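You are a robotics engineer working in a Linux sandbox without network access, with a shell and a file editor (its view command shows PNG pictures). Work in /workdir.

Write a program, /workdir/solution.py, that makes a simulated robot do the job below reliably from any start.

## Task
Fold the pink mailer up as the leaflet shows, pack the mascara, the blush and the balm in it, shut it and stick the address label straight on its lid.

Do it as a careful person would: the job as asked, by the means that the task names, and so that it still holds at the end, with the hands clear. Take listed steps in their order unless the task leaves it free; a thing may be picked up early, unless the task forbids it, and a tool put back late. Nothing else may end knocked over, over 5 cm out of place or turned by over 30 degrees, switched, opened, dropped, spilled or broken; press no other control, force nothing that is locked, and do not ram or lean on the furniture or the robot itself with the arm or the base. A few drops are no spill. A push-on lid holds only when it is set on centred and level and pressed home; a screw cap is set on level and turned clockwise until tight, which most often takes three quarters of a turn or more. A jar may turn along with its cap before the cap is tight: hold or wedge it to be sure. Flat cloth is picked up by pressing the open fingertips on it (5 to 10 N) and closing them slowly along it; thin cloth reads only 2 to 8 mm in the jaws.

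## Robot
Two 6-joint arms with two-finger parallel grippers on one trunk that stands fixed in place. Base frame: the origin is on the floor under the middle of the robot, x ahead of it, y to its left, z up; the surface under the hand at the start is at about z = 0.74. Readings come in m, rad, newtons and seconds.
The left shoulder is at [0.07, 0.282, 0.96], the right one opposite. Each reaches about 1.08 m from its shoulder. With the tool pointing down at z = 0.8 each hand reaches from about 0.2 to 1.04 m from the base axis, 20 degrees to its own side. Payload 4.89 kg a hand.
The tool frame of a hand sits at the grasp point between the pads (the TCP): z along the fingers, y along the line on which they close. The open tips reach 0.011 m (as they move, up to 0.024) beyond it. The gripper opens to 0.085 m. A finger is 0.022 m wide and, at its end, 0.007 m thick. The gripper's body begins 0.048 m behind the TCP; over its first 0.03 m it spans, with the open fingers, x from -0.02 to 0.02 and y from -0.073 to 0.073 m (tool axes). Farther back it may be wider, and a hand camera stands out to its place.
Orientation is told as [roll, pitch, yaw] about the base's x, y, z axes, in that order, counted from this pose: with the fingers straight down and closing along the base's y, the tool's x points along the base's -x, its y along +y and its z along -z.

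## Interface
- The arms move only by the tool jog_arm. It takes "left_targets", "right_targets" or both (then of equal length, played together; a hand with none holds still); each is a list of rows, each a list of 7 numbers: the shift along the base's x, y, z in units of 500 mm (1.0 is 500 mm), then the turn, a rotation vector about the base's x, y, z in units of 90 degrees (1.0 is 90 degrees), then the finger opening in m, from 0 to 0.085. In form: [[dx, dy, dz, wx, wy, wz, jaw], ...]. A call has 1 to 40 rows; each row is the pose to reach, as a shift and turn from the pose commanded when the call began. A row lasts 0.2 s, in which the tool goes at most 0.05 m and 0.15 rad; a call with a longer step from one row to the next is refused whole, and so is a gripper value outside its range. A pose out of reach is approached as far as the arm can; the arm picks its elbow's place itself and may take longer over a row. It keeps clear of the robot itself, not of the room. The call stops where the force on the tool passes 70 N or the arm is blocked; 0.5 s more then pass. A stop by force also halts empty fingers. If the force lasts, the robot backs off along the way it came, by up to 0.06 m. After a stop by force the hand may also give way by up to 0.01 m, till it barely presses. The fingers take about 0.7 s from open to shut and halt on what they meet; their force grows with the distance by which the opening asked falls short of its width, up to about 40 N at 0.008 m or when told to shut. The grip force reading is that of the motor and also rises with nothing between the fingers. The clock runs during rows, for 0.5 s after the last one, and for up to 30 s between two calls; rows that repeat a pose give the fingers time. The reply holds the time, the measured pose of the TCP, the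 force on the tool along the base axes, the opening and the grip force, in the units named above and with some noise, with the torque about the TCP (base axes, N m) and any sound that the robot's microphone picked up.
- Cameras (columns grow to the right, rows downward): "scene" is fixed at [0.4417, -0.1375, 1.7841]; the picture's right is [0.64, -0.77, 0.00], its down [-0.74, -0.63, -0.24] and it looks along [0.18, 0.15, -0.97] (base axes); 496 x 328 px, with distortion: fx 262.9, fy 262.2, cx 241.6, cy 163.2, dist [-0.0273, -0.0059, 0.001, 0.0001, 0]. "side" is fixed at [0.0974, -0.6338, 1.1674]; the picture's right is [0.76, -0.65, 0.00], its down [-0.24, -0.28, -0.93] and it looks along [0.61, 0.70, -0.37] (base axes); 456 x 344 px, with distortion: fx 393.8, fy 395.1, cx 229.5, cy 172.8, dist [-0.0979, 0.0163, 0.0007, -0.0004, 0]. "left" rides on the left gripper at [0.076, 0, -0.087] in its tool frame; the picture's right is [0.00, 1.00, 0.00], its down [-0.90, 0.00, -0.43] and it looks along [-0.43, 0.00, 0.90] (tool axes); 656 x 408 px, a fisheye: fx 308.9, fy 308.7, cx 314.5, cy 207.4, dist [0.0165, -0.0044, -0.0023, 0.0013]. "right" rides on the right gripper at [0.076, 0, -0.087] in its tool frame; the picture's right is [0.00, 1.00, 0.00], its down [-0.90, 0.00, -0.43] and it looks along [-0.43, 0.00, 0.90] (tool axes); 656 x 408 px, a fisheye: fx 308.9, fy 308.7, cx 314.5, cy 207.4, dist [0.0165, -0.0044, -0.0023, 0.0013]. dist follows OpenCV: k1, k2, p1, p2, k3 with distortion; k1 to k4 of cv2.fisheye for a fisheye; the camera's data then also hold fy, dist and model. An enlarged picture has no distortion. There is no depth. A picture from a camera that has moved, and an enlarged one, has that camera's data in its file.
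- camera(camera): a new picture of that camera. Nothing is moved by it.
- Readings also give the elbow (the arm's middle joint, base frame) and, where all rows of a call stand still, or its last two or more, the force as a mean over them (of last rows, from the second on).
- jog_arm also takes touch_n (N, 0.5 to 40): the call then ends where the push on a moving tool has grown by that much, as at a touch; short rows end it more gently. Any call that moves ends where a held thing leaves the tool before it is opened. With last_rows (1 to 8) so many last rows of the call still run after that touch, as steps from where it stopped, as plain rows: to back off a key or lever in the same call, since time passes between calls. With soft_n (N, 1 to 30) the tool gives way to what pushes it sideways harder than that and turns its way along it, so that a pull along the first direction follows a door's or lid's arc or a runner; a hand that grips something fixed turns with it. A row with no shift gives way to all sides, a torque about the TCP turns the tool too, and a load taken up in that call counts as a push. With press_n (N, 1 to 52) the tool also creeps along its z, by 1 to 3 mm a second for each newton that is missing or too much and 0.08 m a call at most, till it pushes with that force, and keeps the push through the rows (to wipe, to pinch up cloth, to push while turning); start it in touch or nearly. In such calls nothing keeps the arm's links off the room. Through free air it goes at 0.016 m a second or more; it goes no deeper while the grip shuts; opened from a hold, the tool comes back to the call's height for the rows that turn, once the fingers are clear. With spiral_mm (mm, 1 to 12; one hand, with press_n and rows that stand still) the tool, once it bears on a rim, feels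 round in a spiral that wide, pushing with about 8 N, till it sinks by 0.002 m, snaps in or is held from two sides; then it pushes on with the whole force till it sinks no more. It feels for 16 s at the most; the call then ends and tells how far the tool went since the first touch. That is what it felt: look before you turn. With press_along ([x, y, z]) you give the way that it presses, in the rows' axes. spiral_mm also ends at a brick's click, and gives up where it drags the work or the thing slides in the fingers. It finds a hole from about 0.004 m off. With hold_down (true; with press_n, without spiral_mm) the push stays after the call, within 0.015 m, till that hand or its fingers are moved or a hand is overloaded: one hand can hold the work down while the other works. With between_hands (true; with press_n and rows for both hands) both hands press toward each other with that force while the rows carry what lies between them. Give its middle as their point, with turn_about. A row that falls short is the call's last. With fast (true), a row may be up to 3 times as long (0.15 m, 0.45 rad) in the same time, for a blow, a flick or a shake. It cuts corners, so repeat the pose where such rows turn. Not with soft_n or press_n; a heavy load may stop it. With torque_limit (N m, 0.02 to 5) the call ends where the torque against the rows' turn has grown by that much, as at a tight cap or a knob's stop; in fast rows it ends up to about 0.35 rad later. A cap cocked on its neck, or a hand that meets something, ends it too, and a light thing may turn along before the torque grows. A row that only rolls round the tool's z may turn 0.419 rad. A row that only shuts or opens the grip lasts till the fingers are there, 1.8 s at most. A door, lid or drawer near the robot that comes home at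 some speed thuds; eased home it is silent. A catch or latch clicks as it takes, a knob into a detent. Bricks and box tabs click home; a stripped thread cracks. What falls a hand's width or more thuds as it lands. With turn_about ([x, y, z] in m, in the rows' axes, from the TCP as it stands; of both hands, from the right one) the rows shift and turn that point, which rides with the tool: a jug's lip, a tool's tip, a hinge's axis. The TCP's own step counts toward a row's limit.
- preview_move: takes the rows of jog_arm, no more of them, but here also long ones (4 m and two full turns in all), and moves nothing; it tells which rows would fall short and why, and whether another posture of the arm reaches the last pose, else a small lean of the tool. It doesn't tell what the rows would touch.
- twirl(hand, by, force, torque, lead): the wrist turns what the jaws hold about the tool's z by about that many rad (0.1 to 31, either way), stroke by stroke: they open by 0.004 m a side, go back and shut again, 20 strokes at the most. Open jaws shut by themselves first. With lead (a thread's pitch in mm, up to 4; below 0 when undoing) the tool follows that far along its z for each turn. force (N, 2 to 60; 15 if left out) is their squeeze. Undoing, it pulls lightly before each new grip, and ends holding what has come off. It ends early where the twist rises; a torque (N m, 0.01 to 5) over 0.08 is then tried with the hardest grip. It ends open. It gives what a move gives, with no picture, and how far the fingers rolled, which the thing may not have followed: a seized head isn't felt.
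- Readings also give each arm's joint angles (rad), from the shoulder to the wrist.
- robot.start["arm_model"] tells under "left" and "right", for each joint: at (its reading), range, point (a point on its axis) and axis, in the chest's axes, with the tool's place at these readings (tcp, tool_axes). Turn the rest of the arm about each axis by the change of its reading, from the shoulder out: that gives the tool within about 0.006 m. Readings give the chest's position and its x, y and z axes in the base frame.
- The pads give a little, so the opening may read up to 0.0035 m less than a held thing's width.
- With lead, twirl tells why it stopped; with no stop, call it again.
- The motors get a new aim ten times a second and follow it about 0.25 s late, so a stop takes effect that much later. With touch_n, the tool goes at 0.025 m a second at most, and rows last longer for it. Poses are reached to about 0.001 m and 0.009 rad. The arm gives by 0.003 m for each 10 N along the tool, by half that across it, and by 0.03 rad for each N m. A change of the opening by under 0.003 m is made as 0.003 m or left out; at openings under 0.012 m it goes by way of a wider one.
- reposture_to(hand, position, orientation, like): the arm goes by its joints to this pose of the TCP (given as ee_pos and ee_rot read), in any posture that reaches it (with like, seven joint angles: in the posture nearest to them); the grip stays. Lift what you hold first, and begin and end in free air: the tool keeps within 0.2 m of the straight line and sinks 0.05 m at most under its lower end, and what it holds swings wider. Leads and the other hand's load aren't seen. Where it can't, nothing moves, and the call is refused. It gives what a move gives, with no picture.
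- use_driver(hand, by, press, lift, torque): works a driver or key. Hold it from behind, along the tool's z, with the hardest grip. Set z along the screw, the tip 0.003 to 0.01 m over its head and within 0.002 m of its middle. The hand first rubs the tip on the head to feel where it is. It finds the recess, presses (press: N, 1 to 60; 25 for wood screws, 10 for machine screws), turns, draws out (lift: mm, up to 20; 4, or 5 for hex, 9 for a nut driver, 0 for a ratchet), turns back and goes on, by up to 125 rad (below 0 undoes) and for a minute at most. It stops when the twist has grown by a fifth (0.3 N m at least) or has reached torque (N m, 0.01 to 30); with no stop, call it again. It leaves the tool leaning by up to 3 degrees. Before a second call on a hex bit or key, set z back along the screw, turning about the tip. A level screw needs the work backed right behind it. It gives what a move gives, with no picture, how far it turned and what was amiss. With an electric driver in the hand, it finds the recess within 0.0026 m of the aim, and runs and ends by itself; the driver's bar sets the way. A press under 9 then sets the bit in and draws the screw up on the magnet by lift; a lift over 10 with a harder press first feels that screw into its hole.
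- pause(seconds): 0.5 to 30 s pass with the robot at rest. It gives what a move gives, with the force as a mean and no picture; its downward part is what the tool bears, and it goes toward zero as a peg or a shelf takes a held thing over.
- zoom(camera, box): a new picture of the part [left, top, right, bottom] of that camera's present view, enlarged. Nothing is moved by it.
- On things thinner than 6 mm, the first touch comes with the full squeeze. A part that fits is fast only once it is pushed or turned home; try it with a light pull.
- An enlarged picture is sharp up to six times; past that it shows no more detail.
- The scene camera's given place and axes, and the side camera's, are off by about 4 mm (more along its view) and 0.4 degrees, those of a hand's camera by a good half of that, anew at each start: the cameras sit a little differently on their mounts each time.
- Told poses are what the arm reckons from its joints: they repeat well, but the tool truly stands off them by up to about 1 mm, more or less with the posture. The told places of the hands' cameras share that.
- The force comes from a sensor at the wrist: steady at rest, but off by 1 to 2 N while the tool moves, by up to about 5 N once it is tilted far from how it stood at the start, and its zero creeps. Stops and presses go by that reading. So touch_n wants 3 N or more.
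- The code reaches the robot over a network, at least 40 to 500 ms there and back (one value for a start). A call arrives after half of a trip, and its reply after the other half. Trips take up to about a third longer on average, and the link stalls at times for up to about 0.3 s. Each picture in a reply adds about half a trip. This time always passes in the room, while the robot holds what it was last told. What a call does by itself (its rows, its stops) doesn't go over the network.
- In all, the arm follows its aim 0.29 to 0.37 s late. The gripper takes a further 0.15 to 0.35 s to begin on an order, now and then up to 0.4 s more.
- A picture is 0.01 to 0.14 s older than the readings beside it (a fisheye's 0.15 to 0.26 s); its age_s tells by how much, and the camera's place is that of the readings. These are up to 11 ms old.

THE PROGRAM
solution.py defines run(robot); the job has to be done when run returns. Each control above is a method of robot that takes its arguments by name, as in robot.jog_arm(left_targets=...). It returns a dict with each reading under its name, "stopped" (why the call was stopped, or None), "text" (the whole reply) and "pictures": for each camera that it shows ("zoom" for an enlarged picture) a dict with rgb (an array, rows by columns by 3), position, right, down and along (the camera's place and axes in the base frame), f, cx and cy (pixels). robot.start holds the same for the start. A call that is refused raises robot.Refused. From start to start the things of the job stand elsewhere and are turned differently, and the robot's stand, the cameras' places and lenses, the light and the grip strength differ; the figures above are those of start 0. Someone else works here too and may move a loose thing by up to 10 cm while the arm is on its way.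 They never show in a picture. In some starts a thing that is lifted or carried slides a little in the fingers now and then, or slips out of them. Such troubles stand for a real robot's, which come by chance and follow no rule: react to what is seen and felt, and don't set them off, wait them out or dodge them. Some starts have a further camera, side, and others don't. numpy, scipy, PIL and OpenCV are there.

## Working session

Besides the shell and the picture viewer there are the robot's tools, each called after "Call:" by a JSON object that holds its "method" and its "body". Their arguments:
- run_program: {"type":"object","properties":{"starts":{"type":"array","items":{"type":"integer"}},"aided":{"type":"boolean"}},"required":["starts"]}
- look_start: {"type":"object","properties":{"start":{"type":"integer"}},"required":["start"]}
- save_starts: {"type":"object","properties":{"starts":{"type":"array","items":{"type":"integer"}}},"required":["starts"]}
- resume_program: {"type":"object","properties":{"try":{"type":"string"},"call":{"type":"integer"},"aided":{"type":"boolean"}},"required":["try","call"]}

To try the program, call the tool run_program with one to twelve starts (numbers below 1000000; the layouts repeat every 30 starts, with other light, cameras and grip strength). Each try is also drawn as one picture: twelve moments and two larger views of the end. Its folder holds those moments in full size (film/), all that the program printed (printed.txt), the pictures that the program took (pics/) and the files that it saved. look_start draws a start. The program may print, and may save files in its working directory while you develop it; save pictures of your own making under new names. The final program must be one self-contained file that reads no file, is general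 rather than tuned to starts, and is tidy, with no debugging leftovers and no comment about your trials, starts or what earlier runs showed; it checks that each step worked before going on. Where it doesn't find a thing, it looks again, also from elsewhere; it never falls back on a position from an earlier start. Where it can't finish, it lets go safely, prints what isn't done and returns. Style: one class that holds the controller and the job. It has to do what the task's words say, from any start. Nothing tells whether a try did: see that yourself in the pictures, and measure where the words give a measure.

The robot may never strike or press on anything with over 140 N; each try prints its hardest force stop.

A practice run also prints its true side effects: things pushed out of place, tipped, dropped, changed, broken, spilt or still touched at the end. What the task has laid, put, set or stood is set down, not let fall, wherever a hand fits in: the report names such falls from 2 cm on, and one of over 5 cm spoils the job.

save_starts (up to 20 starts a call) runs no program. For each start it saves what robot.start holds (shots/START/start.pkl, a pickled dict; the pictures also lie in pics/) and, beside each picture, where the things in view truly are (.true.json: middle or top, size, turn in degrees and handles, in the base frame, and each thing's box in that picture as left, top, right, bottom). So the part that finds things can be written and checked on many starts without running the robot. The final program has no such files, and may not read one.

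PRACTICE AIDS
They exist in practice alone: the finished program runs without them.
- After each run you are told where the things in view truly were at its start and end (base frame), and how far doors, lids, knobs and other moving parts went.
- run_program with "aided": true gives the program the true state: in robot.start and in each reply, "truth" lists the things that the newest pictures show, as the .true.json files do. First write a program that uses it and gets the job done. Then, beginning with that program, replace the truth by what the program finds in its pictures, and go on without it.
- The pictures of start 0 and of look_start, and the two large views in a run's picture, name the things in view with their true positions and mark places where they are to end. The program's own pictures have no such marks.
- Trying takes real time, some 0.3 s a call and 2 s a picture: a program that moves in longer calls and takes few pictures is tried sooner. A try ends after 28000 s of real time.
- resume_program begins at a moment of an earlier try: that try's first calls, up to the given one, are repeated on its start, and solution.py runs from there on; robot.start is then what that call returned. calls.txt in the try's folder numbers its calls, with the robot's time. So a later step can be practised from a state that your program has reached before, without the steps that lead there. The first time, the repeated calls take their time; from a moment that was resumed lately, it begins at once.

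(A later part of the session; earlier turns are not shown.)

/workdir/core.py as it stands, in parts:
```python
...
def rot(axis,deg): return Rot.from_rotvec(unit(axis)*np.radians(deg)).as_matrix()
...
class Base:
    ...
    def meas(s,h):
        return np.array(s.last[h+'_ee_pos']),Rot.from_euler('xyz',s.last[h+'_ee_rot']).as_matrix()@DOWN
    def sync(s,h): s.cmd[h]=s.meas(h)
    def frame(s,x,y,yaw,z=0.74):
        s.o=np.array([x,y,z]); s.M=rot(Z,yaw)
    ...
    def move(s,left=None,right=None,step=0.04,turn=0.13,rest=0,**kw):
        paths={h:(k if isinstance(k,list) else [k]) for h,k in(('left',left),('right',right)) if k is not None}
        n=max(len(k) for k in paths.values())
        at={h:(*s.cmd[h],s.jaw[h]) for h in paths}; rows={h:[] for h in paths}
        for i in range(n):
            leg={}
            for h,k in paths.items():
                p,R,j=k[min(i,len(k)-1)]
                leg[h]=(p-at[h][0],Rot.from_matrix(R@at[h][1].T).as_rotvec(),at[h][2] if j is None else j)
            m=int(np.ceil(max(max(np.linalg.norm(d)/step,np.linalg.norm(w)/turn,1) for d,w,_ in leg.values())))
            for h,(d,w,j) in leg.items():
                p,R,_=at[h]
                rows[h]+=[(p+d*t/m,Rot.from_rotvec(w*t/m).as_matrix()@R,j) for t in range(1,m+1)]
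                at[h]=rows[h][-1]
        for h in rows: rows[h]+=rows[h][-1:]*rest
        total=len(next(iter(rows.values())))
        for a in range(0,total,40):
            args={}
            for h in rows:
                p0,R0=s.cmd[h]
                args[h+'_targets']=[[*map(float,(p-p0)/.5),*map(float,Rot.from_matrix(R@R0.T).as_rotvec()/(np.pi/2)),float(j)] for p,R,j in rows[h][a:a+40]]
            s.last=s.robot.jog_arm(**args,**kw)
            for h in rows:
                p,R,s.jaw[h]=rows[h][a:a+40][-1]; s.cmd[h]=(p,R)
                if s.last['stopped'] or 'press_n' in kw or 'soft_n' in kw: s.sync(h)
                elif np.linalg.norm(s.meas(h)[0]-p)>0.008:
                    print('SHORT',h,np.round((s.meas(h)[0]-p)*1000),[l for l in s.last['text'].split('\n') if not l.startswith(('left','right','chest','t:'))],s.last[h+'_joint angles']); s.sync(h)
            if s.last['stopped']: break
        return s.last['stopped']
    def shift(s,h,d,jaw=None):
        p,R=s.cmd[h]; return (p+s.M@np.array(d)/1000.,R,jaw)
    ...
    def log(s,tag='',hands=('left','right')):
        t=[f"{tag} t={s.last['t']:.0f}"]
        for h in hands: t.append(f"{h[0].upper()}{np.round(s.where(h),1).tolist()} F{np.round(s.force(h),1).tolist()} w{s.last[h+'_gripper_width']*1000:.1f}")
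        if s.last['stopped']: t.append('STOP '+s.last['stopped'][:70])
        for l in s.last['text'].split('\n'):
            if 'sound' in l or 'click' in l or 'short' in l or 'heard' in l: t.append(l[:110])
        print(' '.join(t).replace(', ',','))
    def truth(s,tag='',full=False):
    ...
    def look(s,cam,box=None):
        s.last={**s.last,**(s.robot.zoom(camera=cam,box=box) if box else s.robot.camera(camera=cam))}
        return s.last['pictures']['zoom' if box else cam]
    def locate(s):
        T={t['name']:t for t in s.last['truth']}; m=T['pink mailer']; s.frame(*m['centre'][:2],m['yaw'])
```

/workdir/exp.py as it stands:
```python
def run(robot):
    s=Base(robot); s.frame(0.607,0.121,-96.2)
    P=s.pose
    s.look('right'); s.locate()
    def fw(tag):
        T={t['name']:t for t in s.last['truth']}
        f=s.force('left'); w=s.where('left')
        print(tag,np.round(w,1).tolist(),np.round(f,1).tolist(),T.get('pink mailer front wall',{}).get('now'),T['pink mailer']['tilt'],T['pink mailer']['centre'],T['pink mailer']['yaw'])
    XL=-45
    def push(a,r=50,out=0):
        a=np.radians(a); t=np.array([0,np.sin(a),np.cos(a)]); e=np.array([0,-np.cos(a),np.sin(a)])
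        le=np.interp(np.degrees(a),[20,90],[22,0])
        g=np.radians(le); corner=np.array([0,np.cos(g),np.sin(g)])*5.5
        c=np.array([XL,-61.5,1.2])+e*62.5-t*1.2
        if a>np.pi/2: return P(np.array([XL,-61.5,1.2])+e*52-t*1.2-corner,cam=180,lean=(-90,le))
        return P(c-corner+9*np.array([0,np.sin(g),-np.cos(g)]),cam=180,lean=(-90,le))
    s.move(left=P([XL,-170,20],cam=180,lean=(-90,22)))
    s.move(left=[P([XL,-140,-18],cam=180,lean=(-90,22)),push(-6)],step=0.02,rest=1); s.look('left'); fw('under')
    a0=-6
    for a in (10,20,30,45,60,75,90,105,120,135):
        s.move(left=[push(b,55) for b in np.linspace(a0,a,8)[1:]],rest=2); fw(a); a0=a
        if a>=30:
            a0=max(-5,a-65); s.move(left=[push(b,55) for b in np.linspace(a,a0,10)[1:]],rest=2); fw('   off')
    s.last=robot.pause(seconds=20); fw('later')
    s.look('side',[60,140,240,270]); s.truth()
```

Call:
{"method": "resume_program", "body": {"try": "016_start0", "call": 9, "aided": true}}

```text
start 0: the program ran to its end; ended at 96 s after 24 calls; force stops 0; side effects: gv box is still touched; gv box front is still touched; picture: runs/017_start0/film.png
truly, at the start (base frame, m): pink mailer middle [0.607, 0.121, 0.741], turned -96.0 degrees; mascara middle [0.802, 0.377, 0.749], turned -144.0 degrees; pink mailer inside top [0.611, 0.12, 0.743], turned -96.0 degrees; blush middle [0.52, 0.375, 0.748], turned -165.0 degrees; balm middle [0.535, -0.276, 0.748], turned 145.0 degrees; address label middle [0.731, -0.249, 0.815], turned -53.0 degrees; pink mailer left inner wall middle [0.629, 0.324, 0.741], turned to 0.0 degrees (shut 90.0, open 0.0); pink mailer left wall top middle [0.626, 0.29, 0.741], turned to 0.0 degrees (shut 90.0, open 0.0); pink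 mailer left back ear middle [0.712, 0.237, 0.741], turned to 0.0 degrees (shut 90.0, open 0.0); pink mailer left outer wall middle [0.622, 0.255, 0.741], turned to 0.0 degrees (shut 90.0, open 0.0); pink mailer right inner wall middle [0.585, -0.082, 0.741], turned to 0.0 degrees (shut 90.0, open 0.0); pink mailer right wall top middle [0.589, -0.048, 0.741], turned to 0.0 degrees (shut 90.0, open 0.0); label feeder middle [0.759, -0.229, 0.777], turned -53.0 degrees; pink mailer left lid wing middle [0.804, 0.215, 0.741], turned to 0.0 degrees (shut 90.0, open 0.0); pink mailer right outer wall middle [0.592, -0.013, 0.741], turned to 0.0 degrees (shut 90.0, open 0.0); pink mailer left front ear middle [0.53, 0.257, 0.741], turned to -0.0 degrees (shut 90.0, open 0.0)
truly, at the end (base frame, m): pink mailer middle [0.527, 0.099, 0.741], turned -94.0 degrees; mascara middle [0.802, 0.377, 0.749], turned -144.0 degrees; pink mailer inside top [0.531, 0.099, 0.743], turned -94.0 degrees; blush middle [0.52, 0.375, 0.748], turned -165.0 degrees; balm middle [0.535, -0.276, 0.748], turned 145.0 degrees; address label middle [0.731, -0.249, 0.815], turned -53.0 degrees; pink mailer front wall middle [0.455, 0.104, 0.771], turned to 69.5 degrees (shut 90.0, open 0.0); pink mailer back wall middle [0.62, 0.093, 0.741], turned to 0.0 degrees (shut 90.0, open 0.0); pink mailer left front ear middle [0.463, 0.231, 0.77], turned to 0.0 degrees (shut 90.0, open 0.0); pink mailer right outer wall middle [0.519, -0.036, 0.742], turned to 0.0 degrees (shut 90.0, open 0.0); pink mailer right front ear middle [0.448, -0.024, 0.77], turned to 0.0 degrees (shut 90.0, open 0.0); pink mailer right back ear middle [0.611, -0.034, 0.742], turned to 0.0 degrees (shut 90.0, open 0.0); pink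 mailer right wall top middle [0.517, -0.07, 0.742], turned to -0.0 degrees (shut 90.0, open 0.0); pink mailer left outer wall middle [0.536, 0.234, 0.742], turned to 0.0 degrees (shut 90.0, open 0.0); pink mailer right inner wall middle [0.515, -0.105, 0.742], turned to -0.0 degrees (shut 90.0, open 0.0); pink mailer left wall top middle [0.538, 0.269, 0.742], turned to -0.0 degrees (shut 90.0, open 0.0)
truly, parts that move: pink mailer left inner wall turns from 90 (shut) to 0 (open) degrees: 0 at the start, 0 to 0 on the way, 0 at the end; pink mailer left wall top turns from 90 (shut) to 0 (open) degrees: 0 at the start, 0 to 0 on the way, -0 at the end; pink mailer left back ear turns from 90 (shut) to 0 (open) degrees: 0 at the start, 0 to 0 on the way, 0 at the end; pink mailer left outer wall turns from 90 (shut) to 0 (open) degrees: 0 at the start, 0 to 0.1 on the way, 0 at the end; pink mailer right inner wall turns from 90 (shut) to 0 (open) degrees: 0 at the start, 0 to 0 on the way, -0 at the end; pink mailer right wall top turns from 90 (shut) to 0 (open) degrees: 0 at the start, 0 to 0 on the way, -0 at the end; pink mailer left lid wing turns from 90 (shut) to 0 (open) degrees: 0 at the start, 0 to 0 on the way, 0 at the end; pink mailer right outer wall turns from 90 (shut) to 0 (open) degrees: 0 at the start, 0 to 0.1 on the way, 0 at the end
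under [-45.7, -127.6, -18.1] [-2.8, -8.0, -0.2] 0.5 0 [0.525, 0.099, 0.741] -91.0
10 [-45.4, -125.8, -1.7] [-1.2, -3.5, -3.8] 14.9 0 [0.525, 0.099, 0.741] -91.0
20 [-45.7, -123.4, 9.3] [-0.1, -2.9, -3.5] 23.6 0 [0.525, 0.099, 0.741] -91.0
30 [-45.6, -119.7, 19.6] [0.3, -3.0, -2.7] 32.7 0 [0.525, 0.099, 0.741] -91.0
   off [-45.0, -126.1, -15.9] [0.6, 0.1, 0.8] 13.5 0 [0.525, 0.099, 0.741] -91.0
45 [-45.4, -111.6, 33.9] [0.1, -5.6, -0.2] 45.5 0 [0.525, 0.1, 0.741] -91.0
   off [-45.2, -127.9, -13.7] [-1.0, -9.1, 5.8] -0.1 0 [0.525, 0.1, 0.742] -91.0
60 [-45.1, -99.3, 45.3] [-0.8, -5.4, 1.7] 60.4 0 [0.526, 0.1, 0.741] -91.0
   off [-44.8, -125.9, -15.6] [0.4, -0.0, 0.7] 28.2 0 [0.526, 0.1, 0.741] -91.0
75 [-45.1, -85.1, 52.3] [0.4, -3.6, -0.6] 75.4 0 [0.526, 0.1, 0.741] -91.0
   off [-45.2, -124.9, 0.8] [0.5, 0.3, 1.0] 36.4 0 [0.526, 0.1, 0.741] -91.0
90 [-44.9, -69.4, 55.4] [-1.0, -3.5, 1.6] 90.8 0 [0.526, 0.1, 0.741] -91.0
   off [-45.0, -120.2, 16.2] [0.3, 0.1, 1.1] 45.0 0 [0.526, 0.1, 0.741] -91.0
105 [-44.7, -55.5, 53.1] [-1.5, -2.6, 3.0] 103.6 0 [0.526, 0.1, 0.741] -91.0
   off [-44.5, -113.2, 30.6] [0.0, 0.1, 0.8] 52.1 0 [0.526, 0.1, 0.741] -91.0
120 [-44.5, -44.5, 49.0] [1.3, -9.0, 7.7] 114.6 0 [0.526, 0.1, 0.741] -91.0
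   off [-45.2, -102.1, 42.0] [0.0, 0.4, 0.4] 58.8 0 [0.526, 0.1, 0.741] -91.0
135 [-44.6, -33.5, 44.4] [-1.8, -12.3, 16.4] 123.1 0 [0.528, 0.099, 0.741] -93.0
   off [-44.3, -88.2, 49.3] [-0.4, -1.0, 1.5] 69.1 0 [0.528, 0.099, 0.741] -94.0
later [-45.0, -87.7, 49.4] [-0.4, -0.8, 0.7] 69.5 0 [0.527, 0.099, 0.741] -94.0
     M[0.527, 0.099, 0.741] -94.0 tilt0 Fwall=70
```

```bash
cd /workdir; tail -5 runs/017_start0/calls.txt | tr '\n' ';'
python3 - <<'E'
s=open('exp.py').read()
a=s.index("    s.move(left=P([XL,-170")
s=s[:a]+'''    def to(a0,a,**k): s.move(left=[push(b) for b in np.linspace(a0,a,8)[1:]],rest=2,**k)
    to(70,45); fw('off')
    for a,hold,n in ((110,0,1),(110,25,1),(110,0,5),(125,0,1),(125,20,1)):
        for i in range(n):
            to(45,a)
            if hold: s.last=robot.pause(seconds=hold)
            if i==n-1: fw(f'{a} {hold} {n}')
            to(a,45)
        fw('  off')
    s.last=robot.pause(seconds=25); fw('later')
'''
s=s.replace("s.locate()","s.locate(); s.move(left=s.shift('left',[0,-15,0]))")
open('exp.py','w').write(s)
E
cat core.py exp.py > solution.py
```

```text
29 68.6 s jog_arm;30 71.1 s jog_arm;31 74.9 s jog_arm;32 95.5 s pause;33 95.6 s zoom;
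```

Call:
{"method": "resume_program", "body": {"try": "017_start0", "call": 31, "aided": true}}

```text
start 0: the program ran to its end; ended at 196 s after 24 calls; force stops 0; side effects: gv box is still touched; gv box front is still touched; picture: runs/018_start0/film.png
truly, at the start (base frame, m): pink mailer middle [0.607, 0.121, 0.741], turned -96.0 degrees; mascara middle [0.802, 0.377, 0.749], turned -144.0 degrees; pink mailer inside top [0.611, 0.12, 0.743], turned -96.0 degrees; blush middle [0.52, 0.375, 0.748], turned -165.0 degrees; balm middle [0.535, -0.276, 0.748], turned 145.0 degrees; address label middle [0.731, -0.249, 0.815], turned -53.0 degrees; pink mailer left inner wall middle [0.629, 0.324, 0.741], turned to 0.0 degrees (shut 90.0, open 0.0); pink mailer left wall top middle [0.626, 0.29, 0.741], turned to 0.0 degrees (shut 90.0, open 0.0); pink mailer left back ear middle [0.712, 0.237, 0.741], turned to 0.0 degrees (shut 90.0, open 0.0); pink mailer left outer wall middle [0.622, 0.255, 0.741], turned to 0.0 degrees (shut 90.0, open 0.0); pink mailer right inner wall middle [0.585, -0.082, 0.741], turned to 0.0 degrees (shut 90.0, open 0.0); pink mailer right wall top middle [0.589, -0.048, 0.741], turned to 0.0 degrees (shut 90.0, open 0.0); label feeder middle [0.759, -0.229, 0.777], turned -53.0 degrees; pink mailer left lid wing middle [0.804, 0.215, 0.741], turned to 0.0 degrees (shut 90.0, open 0.0); pink mailer right outer wall middle [0.592, -0.013, 0.741], turned to 0.0 degrees (shut 90.0, open 0.0); pink mailer left front ear middle [0.53, 0.257, 0.741], turned to -0.0 degrees (shut 90.0, open 0.0)
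truly, at the end (base frame, m): pink mailer middle [0.528, 0.099, 0.741], turned -95.0 degrees; mascara middle [0.802, 0.377, 0.749], turned -144.0 degrees; pink mailer inside top [0.532, 0.099, 0.743], turned -95.0 degrees; blush middle [0.52, 0.375, 0.748], turned -165.0 degrees; balm middle [0.535, -0.276, 0.748], turned 145.0 degrees; address label middle [0.731, -0.249, 0.815], turned -53.0 degrees; pink mailer front wall middle [0.484, 0.103, 0.768], turned to 122.5 degrees (shut 90.0, open 0.0); pink mailer back wall middle [0.621, 0.09, 0.741], turned to 0.0 degrees (shut 90.0, open 0.0); pink mailer right outer wall middle [0.516, -0.035, 0.742], turned to 0.1 degrees (shut 90.0, open 0.0); pink mailer right front ear middle [0.471, -0.023, 0.767], turned to 0.0 degrees (shut 90.0, open 0.0); pink mailer left front ear middle [0.496, 0.23, 0.767], turned to 0.0 degrees (shut 90.0, open 0.0); pink mailer right back ear middle [0.608, -0.037, 0.742], turned to 0.0 degrees (shut 90.0, open 0.0); pink mailer right wall top middle [0.512, -0.07, 0.742], turned to -0.0 degrees (shut 90.0, open 0.0); pink mailer left outer wall middle [0.541, 0.233, 0.742], turned to 0.0 degrees (shut 90.0, open 0.0); pink mailer right inner wall middle [0.509, -0.104, 0.742], turned to -0.0 degrees (shut 90.0, open 0.0); pink mailer lid middle [0.712, 0.081, 0.741], turned to -0.0 degrees (shut 90.0, open 0.0)
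truly, parts that move: pink mailer left inner wall turns from 90 (shut) to 0 (open) degrees: 0 at the start, 0 to 0 on the way, 0 at the end; pink mailer left wall top turns from 90 (shut) to 0 (open) degrees: 0 at the start, 0 to 0 on the way, -0 at the end; pink mailer left back ear turns from 90 (shut) to 0 (open) degrees: 0 at the start, 0 to 0 on the way, 0 at the end; pink mailer left outer wall turns from 90 (shut) to 0 (open) degrees: 0 at the start, 0 to 0.1 on the way, 0 at the end; pink mailer right inner wall turns from 90 (shut) to 0 (open) degrees: 0 at the start, 0 to 0 on the way, -0 at the end; pink mailer right wall top turns from 90 (shut) to 0 (open) degrees: 0 at the start, 0 to 0 on the way, -0 at the end; pink mailer left lid wing turns from 90 (shut) to 0 (open) degrees: 0 at the start, 0 to 0 on the way, 0 at the end; pink mailer right outer wall turns from 90 (shut) to 0 (open) degrees: 0 at the start, 0 to 0.1 on the way, 0.1 at the end
off [-45.2, -109.4, 34.5] [0.1, 0.2, 0.5] 65.1 0 [0.528, 0.099, 0.741] -94.0
110 0 1 [-45.5, -51.0, 50.2] [-0.9, -3.2, 0.0] 113.4 0 [0.527, 0.099, 0.741] -94.0
  off [-45.3, -109.4, 34.6] [0.1, 0.4, 0.9] 65.1 0 [0.527, 0.099, 0.741] -94.0
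110 25 1 [-45.6, -50.7, 50.3] [-1.4, -3.3, 0.1] 113.6 0 [0.527, 0.099, 0.741] -94.0
  off [-45.3, -109.1, 34.6] [-0.0, 0.2, 0.9] 65.1 0 [0.527, 0.099, 0.741] -94.0
110 0 5 [-45.4, -50.3, 50.4] [-0.4, -3.3, -0.1] 113.8 0 [0.527, 0.099, 0.741] -94.0
  off [-45.2, -109.8, 34.0] [-0.1, -0.1, 0.5] 65.1 0 [0.527, 0.099, 0.741] -94.0
125 0 1 [-45.0, -40.0, 46.9] [0.1, -10.3, 8.6] 122.1 0 [0.529, 0.099, 0.741] -95.0
  off [-45.4, -109.0, 34.8] [-0.0, 0.1, 0.7] 122.0 0 [0.529, 0.099, 0.741] -95.0
125 20 1 [-45.4, -39.6, 45.7] [-0.3, -8.3, 6.1] 122.8 0 [0.529, 0.099, 0.741] -95.0
  off [-45.1, -109.7, 34.8] [0.1, 0.0, 0.4] 122.7 0 [0.529, 0.099, 0.741] -95.0
later [-45.1, -109.7, 34.9] [0.1, 0.0, 0.1] 122.5 0 [0.528, 0.099, 0.741] -95.0
```

```bash
cd /workdir
python3 - <<'E'
s=open('exp.py').read()
a=s.index("    to(70,45)")
s=s[:a]+'''    to(70,45); fw('off')
    s.move(right=s.shift('right',[10,0,25])); s.move(right=P([50,50,40],cam=90,lean=(90,20))); s.move(right=P([50,50,8],cam=90,lean=(90,20)),rest=1)
    s.move(right=s.shift('right',[0,0,0]),rest=6,press_n=25,press_along=[0,0,-1],hold_down=True)
    s.look('left'); s.locate()
    XL=-50
    def push(a):
        if a<=90: return push0(a)
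        le=np.interp(a,[90,150],[0,0])
        a=np.radians(a); t=np.array([0,np.sin(a),np.cos(a)]); e=np.array([0,-np.cos(a),np.sin(a)])
        return P(np.array([XL,-61.5,1.2])+e*50-t*1.2-[0,5.5,0],cam=180)
    for a in (130,145,160,175):
        to(60,90); to(90,a); fw(a)
        if a>150: s.look('side',[100,170,240,260])
        to(a,90); to(90,60); fw('  off')
    s.look('side',[100,170,240,260])
'''
s=s.replace("    def to(","    push0=push\n    def to(")
open('exp.py','w').write(s)
E
cat core.py exp.py > solution.py
```

```text
(no output)
```

Call:
{"method": "resume_program", "body": {"try": "017_start0", "call": 31, "aided": true}}

```text
start 0: the program ran to its end; ended at 128 s after 27 calls; force stops 1, the hardest at 70 N; side effects: gv box is still touched; picture: runs/019_start0/film.png
truly, at the start (base frame, m): pink mailer middle [0.607, 0.121, 0.741], turned -96.0 degrees; mascara middle [0.802, 0.377, 0.749], turned -144.0 degrees; pink mailer inside top [0.611, 0.12, 0.743], turned -96.0 degrees; blush middle [0.52, 0.375, 0.748], turned -165.0 degrees; balm middle [0.535, -0.276, 0.748], turned 145.0 degrees; address label middle [0.731, -0.249, 0.815], turned -53.0 degrees; pink mailer left inner wall middle [0.629, 0.324, 0.741], turned to 0.0 degrees (shut 90.0, open 0.0); pink mailer left wall top middle [0.626, 0.29, 0.741], turned to 0.0 degrees (shut 90.0, open 0.0); pink mailer left back ear middle [0.712, 0.237, 0.741], turned to 0.0 degrees (shut 90.0, open 0.0); pink mailer left outer wall middle [0.622, 0.255, 0.741], turned to 0.0 degrees (shut 90.0, open 0.0); pink mailer right inner wall middle [0.585, -0.082, 0.741], turned to 0.0 degrees (shut 90.0, open 0.0); pink mailer right wall top middle [0.589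, -0.048, 0.741], turned to 0.0 degrees (shut 90.0, open 0.0); label feeder middle [0.759, -0.229, 0.777], turned -53.0 degrees; pink mailer left lid wing middle [0.804, 0.215, 0.741], turned to 0.0 degrees (shut 90.0, open 0.0); pink mailer right outer wall middle [0.592, -0.013, 0.741], turned to 0.0 degrees (shut 90.0, open 0.0); pink mailer left front ear middle [0.53, 0.257, 0.741], turned to -0.0 degrees (shut 90.0, open 0.0)
truly, at the end (base frame, m): pink mailer middle [0.572, 0.093, 0.741], turned -103.0 degrees; mascara middle [0.802, 0.377, 0.749], turned -144.0 degrees; pink mailer inside top [0.576, 0.092, 0.743], turned -103.0 degrees; blush middle [0.52, 0.375, 0.748], turned -165.0 degrees; balm middle [0.535, -0.276, 0.748], turned 145.0 degrees; address label middle [0.731, -0.249, 0.815], turned -53.0 degrees; pink mailer back wall middle [0.663, 0.073, 0.742], turned to 0.0 degrees (shut 90.0, open 0.0); pink mailer front wall middle [0.505, 0.108, 0.772], turned to 76.8 degrees (shut 90.0, open 0.0); pink mailer right outer wall middle [0.542, -0.039, 0.742], turned to 0.0 degrees (shut 90.0, open 0.0); pink mailer right back ear middle [0.634, -0.051, 0.742], turned to 0.9 degrees (shut 90.0, open 0.0); pink mailer right front ear middle [0.477, -0.017, 0.771], turned to -0.6 degrees (shut 90.0, open 0.0); pink mailer right wall top middle [0.535, -0.073, 0.742], turned to -0.0 degrees (shut 90.0, open 0.0); pink mailer left front ear middle [0.533, 0.232, 0.771], turned to -0.6 degrees (shut 90.0, open 0.0); pink mailer right inner wall middle [0.527, -0.106, 0.742], turned to -0.0 degrees (shut 90.0, open 0.0); pink mailer lid middle [0.752, 0.053, 0.742], turned to -0.0 degrees (shut 90.0, open 0.0); pink mailer right lid wing middle [0.728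, -0.06, 0.742], turned to 0.0 degrees (shut 90.0, open 0.0)
truly, parts that move: pink mailer left inner wall turns from 90 (shut) to 0 (open) degrees: 0 at the start, 0 to 0 on the way, 0 at the end; pink mailer left wall top turns from 90 (shut) to 0 (open) degrees: 0 at the start, 0 to 0 on the way, 0 at the end; pink mailer left back ear turns from 90 (shut) to 0 (open) degrees: 0 at the start, 0 to 0 on the way, 0 at the end; pink mailer left outer wall turns from 90 (shut) to 0 (open) degrees: 0 at the start, 0 to 0.4 on the way, 0 at the end; pink mailer right inner wall turns from 90 (shut) to 0 (open) degrees: 0 at the start, 0 to 0 on the way, -0 at the end; pink mailer right wall top turns from 90 (shut) to 0 (open) degrees: 0 at the start, 0 to 0 on the way, -0 at the end; pink mailer left lid wing turns from 90 (shut) to 0 (open) degrees: 0 at the start, 0 to 0 on the way, 0 at the end; pink mailer right outer wall turns from 90 (shut) to 0 (open) degrees: 0 at the start, 0 to 0.4 on the way, 0 at the end
off [-45.2, -109.5, 34.7] [-0.1, 0.2, 0.3] 65.1 0 [0.528, 0.099, 0.741] -94.0
SHORT right [ -4.   1. -12.] [] [0.414, 0.658, 0.0, 1.904, 2.791, 1.096, -1.101]
130 [-50.6, -36.1, 41.0] [-1.7, -3.6, 1.6] 129.6 2 [0.526, 0.097, 0.743] -94.0
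  off [-50.7, -97.6, 45.0] [-0.1, 0.3, 0.4] 70.1 0 [0.527, 0.098, 0.742] -94.0
145 [-50.6, -28.2, 33.4] [-2.2, -7.1, 6.7] 139.6 0 [0.527, 0.098, 0.741] -94.0
  off [-50.5, -97.9, 45.2] [0.2, 0.0, 0.7] 75.8 0 [0.527, 0.098, 0.742] -94.0
160 [-51.0, -23.9, 30.0] [-0.9, -0.8, -0.3] 93.4 0 [0.568, 0.093, 0.741] -102.0
  off [-49.6, -98.1, 46.2] [-0.3, 0.2, 0.4] 76.8 0 [0.569, 0.093, 0.741] -102.0
SHORT left [ 3. -2.  9.] ['stops so far: 1, the hardest at 70 N'] [0.286, 0.452, 0.0, 2.082, 2.55, 1.569, -1.351]
175 [-47.8, -13.7, 16.2] [2.0, 2.0, 20.1] 110.0 0 [0.571, 0.093, 0.741] -102.0
SHORT left [-3.  2. -8.] ['stops so far: 1, the hardest at 70 N'] [0.305, 0.298, 0.0, 2.19, 2.475, 1.569, -1.339]
  off [-50.4, -98.5, 44.9] [-0.1, -0.2, 0.2] 76.8 0 [0.572, 0.093, 0.741] -103.0
```

```bash
cd /workdir
python3 - <<'E'
s=open('core.py').read()
a=s.index("                elif np.linalg"); b=s.index("            if s.last['stopped']: break")
s=s[:a]+"""                else:
                    off=np.linalg.norm(s.meas(h)[0]-p); free=np.linalg.norm(s.last[h+'_wrist_force'])<2.5
                    if off>0.015: print('SHORT',h,np.round((s.meas(h)[0]-p)*1000),s.last[h+'_joint angles'])
                    if off>0.015 or (free and off>0.0016): s.sync(h)
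"""+s[b:]
s+='''    def hold(s,h,n,rest=6):
        s.move(**{h:s.shift(h,[0,0,0])},rest=rest,press_n=n,press_along=[0,0,-1],hold_down=True)
'''
open('core.py','w').write(s)
E
cat > exp.py <<'E'
def run(robot):
    s=Base(robot); s.frame(0.607,0.121,-96.2)
    P=s.pose
    s.move(left=P([-240,-80,250],jaw=0),right=P([0,0,120],jaw=0.085,tip=.011))
    s.look('right')
    for at,n,cam,ang in (([0,0],8,-90,-30),([0,0],3,-90,30),([0,93],8,-90,-30),([0,93],3,-90,30),([0,0],20,-90,-30),([0,61],8,0,30)):
        s.locate(); y0=np.degrees(np.arctan2(s.M[1,0],s.M[0,0]))
        s.move(right=[s.shift('right',[0,0,1]),P([*at,25],cam=cam,tip=.011)]); s.move(right=P([*at,5],cam=cam,tip=.011),rest=1)
        s.hold('right',n)
        p,R=s.cmd['right']; s.move(right=(p,rot(Z,ang)@R,None),turn=0.05,rest=2); s.log(f'{at} {n} {ang}',['right']); s.truth(f'{y0:.0f}')
        s.move(right=s.shift('right',[0,0,20]))
E
cat core.py exp.py > solution.py
```

```text
(no output)
```

Call:
{"method": "run_program", "body": {"starts": [0], "aided": true}}

```text
start 0: the program ran to its end; ended at 63 s after 32 calls; force stops 0; side effects: none; picture: runs/020_start0/film.png
truly, at the start (base frame, m): pink mailer middle [0.607, 0.121, 0.741], turned -96.0 degrees; mascara middle [0.802, 0.377, 0.749], turned -144.0 degrees; pink mailer inside top [0.611, 0.12, 0.743], turned -96.0 degrees; blush middle [0.52, 0.375, 0.748], turned -165.0 degrees; balm middle [0.535, -0.276, 0.748], turned 145.0 degrees; address label middle [0.731, -0.249, 0.815], turned -53.0 degrees; pink mailer left inner wall middle [0.629, 0.324, 0.741], turned to 0.0 degrees (shut 90.0, open 0.0); pink mailer left wall top middle [0.626, 0.29, 0.741], turned to 0.0 degrees (shut 90.0, open 0.0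); pink mailer left back ear middle [0.712, 0.237, 0.741], turned to 0.0 degrees (shut 90.0, open 0.0); pink mailer left outer wall middle [0.622, 0.255, 0.741], turned to 0.0 degrees (shut 90.0, open 0.0); pink mailer right inner wall middle [0.585, -0.082, 0.741], turned to 0.0 degrees (shut 90.0, open 0.0); pink mailer right wall top middle [0.589, -0.048, 0.741], turned to 0.0 degrees (shut 90.0, open 0.0); label feeder middle [0.759, -0.229, 0.777], turned -53.0 degrees; pink mailer left lid wing middle [0.804, 0.215, 0.741], turned to 0.0 degrees (shut 90.0, open 0.0); pink mailer right outer wall middle [0.592, -0.013, 0.741], turned to 0.0 degrees (shut 90.0, open 0.0); pink mailer left front ear middle [0.53, 0.257, 0.741], turned to -0.0 degrees (shut 90.0, open 0.0)
truly, at the end (base frame, m): pink mailer middle [0.603, 0.12, 0.742], turned -96.0 degrees; mascara middle [0.802, 0.377, 0.749], turned -144.0 degrees; pink mailer inside top [0.607, 0.12, 0.743], turned -96.0 degrees; blush middle [0.52, 0.375, 0.748], turned -165.0 degrees; balm middle [0.535, -0.276, 0.748], turned 145.0 degrees; address label middle [0.731, -0.249, 0.815], turned -53.0 degrees; pink mailer back wall middle [0.695, 0.111, 0.742], turned to -0.0 degrees (shut 90.0, open 0.0); pink mailer lid middle [0.786, 0.101, 0.742], turned to 0.0 degrees (shut 90.0, open 0.0); pink mailer left back ear middle [0.707, 0.238, 0.742], turned to 0.0 degrees (shut 90.0, open 0.0); pink mailer right back ear middle [0.681, -0.016, 0.742], turned to 0.0 degrees (shut 90.0, open 0.0); pink mailer left outer wall middle [0.617, 0.255, 0.742], turned to 0.0 degrees (shut 90.0, open 0.0); pink mailer right outer wall middle [0.589, -0.014, 0.742], turned to 0.0 degrees (shut 90.0, open 0.0); pink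 mailer front wall middle [0.511, 0.13, 0.742], turned to 0.0 degrees (shut 90.0, open 0.0); pink mailer left lid wing middle [0.799, 0.216, 0.742], turned to 0.0 degrees (shut 90.0, open 0.0); pink mailer right lid wing middle [0.775, -0.014, 0.742], turned to 0.0 degrees (shut 90.0, open 0.0); pink mailer left wall top middle [0.62, 0.289, 0.742], turned to -0.0 degrees (shut 90.0, open 0.0)
truly, parts that move: pink mailer left inner wall turns from 90 (shut) to 0 (open) degrees: 0 at the start, 0 to 0 on the way, 0 at the end; pink mailer left wall top turns from 90 (shut) to 0 (open) degrees: 0 at the start, 0 to 0 on the way, -0 at the end; pink mailer left back ear turns from 90 (shut) to 0 (open) degrees: 0 at the start, 0 to 0 on the way, 0 at the end; pink mailer left outer wall turns from 90 (shut) to 0 (open) degrees: 0 at the start, 0 to 0 on the way, 0 at the end; pink mailer right inner wall turns from 90 (shut) to 0 (open) degrees: 0 at the start, 0 to 0 on the way, 0 at the end; pink mailer right wall top turns from 90 (shut) to 0 (open) degrees: 0 at the start, 0 to 0 on the way, -0 at the end; pink mailer left lid wing turns from 90 (shut) to 0 (open) degrees: 0 at the start, 0 to 0 on the way, 0 at the end; pink mailer right outer wall turns from 90 (shut) to 0 (open) degrees: 0 at the start, 0 to 0 on the way, 0 at the end
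[0,0] 8 -30 t=12 R[-0.2,0.7,-10.5] F[0.4,-0.4,7.5] w85.5
    -96 M[0.605, 0.122, 0.741] -97.0 tilt0
[0,0] 3 30 t=22 R[-0.1,-0.4,-10.1] F[0.3,-0.3,2.8] w85.3
    -97 M[0.605, 0.122, 0.741] -96.0 tilt0
[0,93] 8 -30 t=31 R[-0.4,93.5,-10.5] F[0.7,-0.2,7.4] w85.5
    -96 M[0.602, 0.124, 0.742] -97.0 tilt0
[0,93] 3 30 t=40 R[-0.5,93.1,-10.3] F[0.6,-0.5,3.1] w85.3
    -97 M[0.602, 0.123, 0.742] -96.0 tilt0
[0,0] 20 -30 t=50 R[-1.1,1.2,-13.4] F[0.4,-0.5,13.0] w88.1
    -96 M[0.602, 0.123, 0.741] -96.0 tilt0
[0,61] 8 30 t=62 R[-0.7,61.2,-10.4] F[-1.1,-1.3,7.4] w85.5
    -96 M[0.603, 0.12, 0.741] -96.0 tilt0
```

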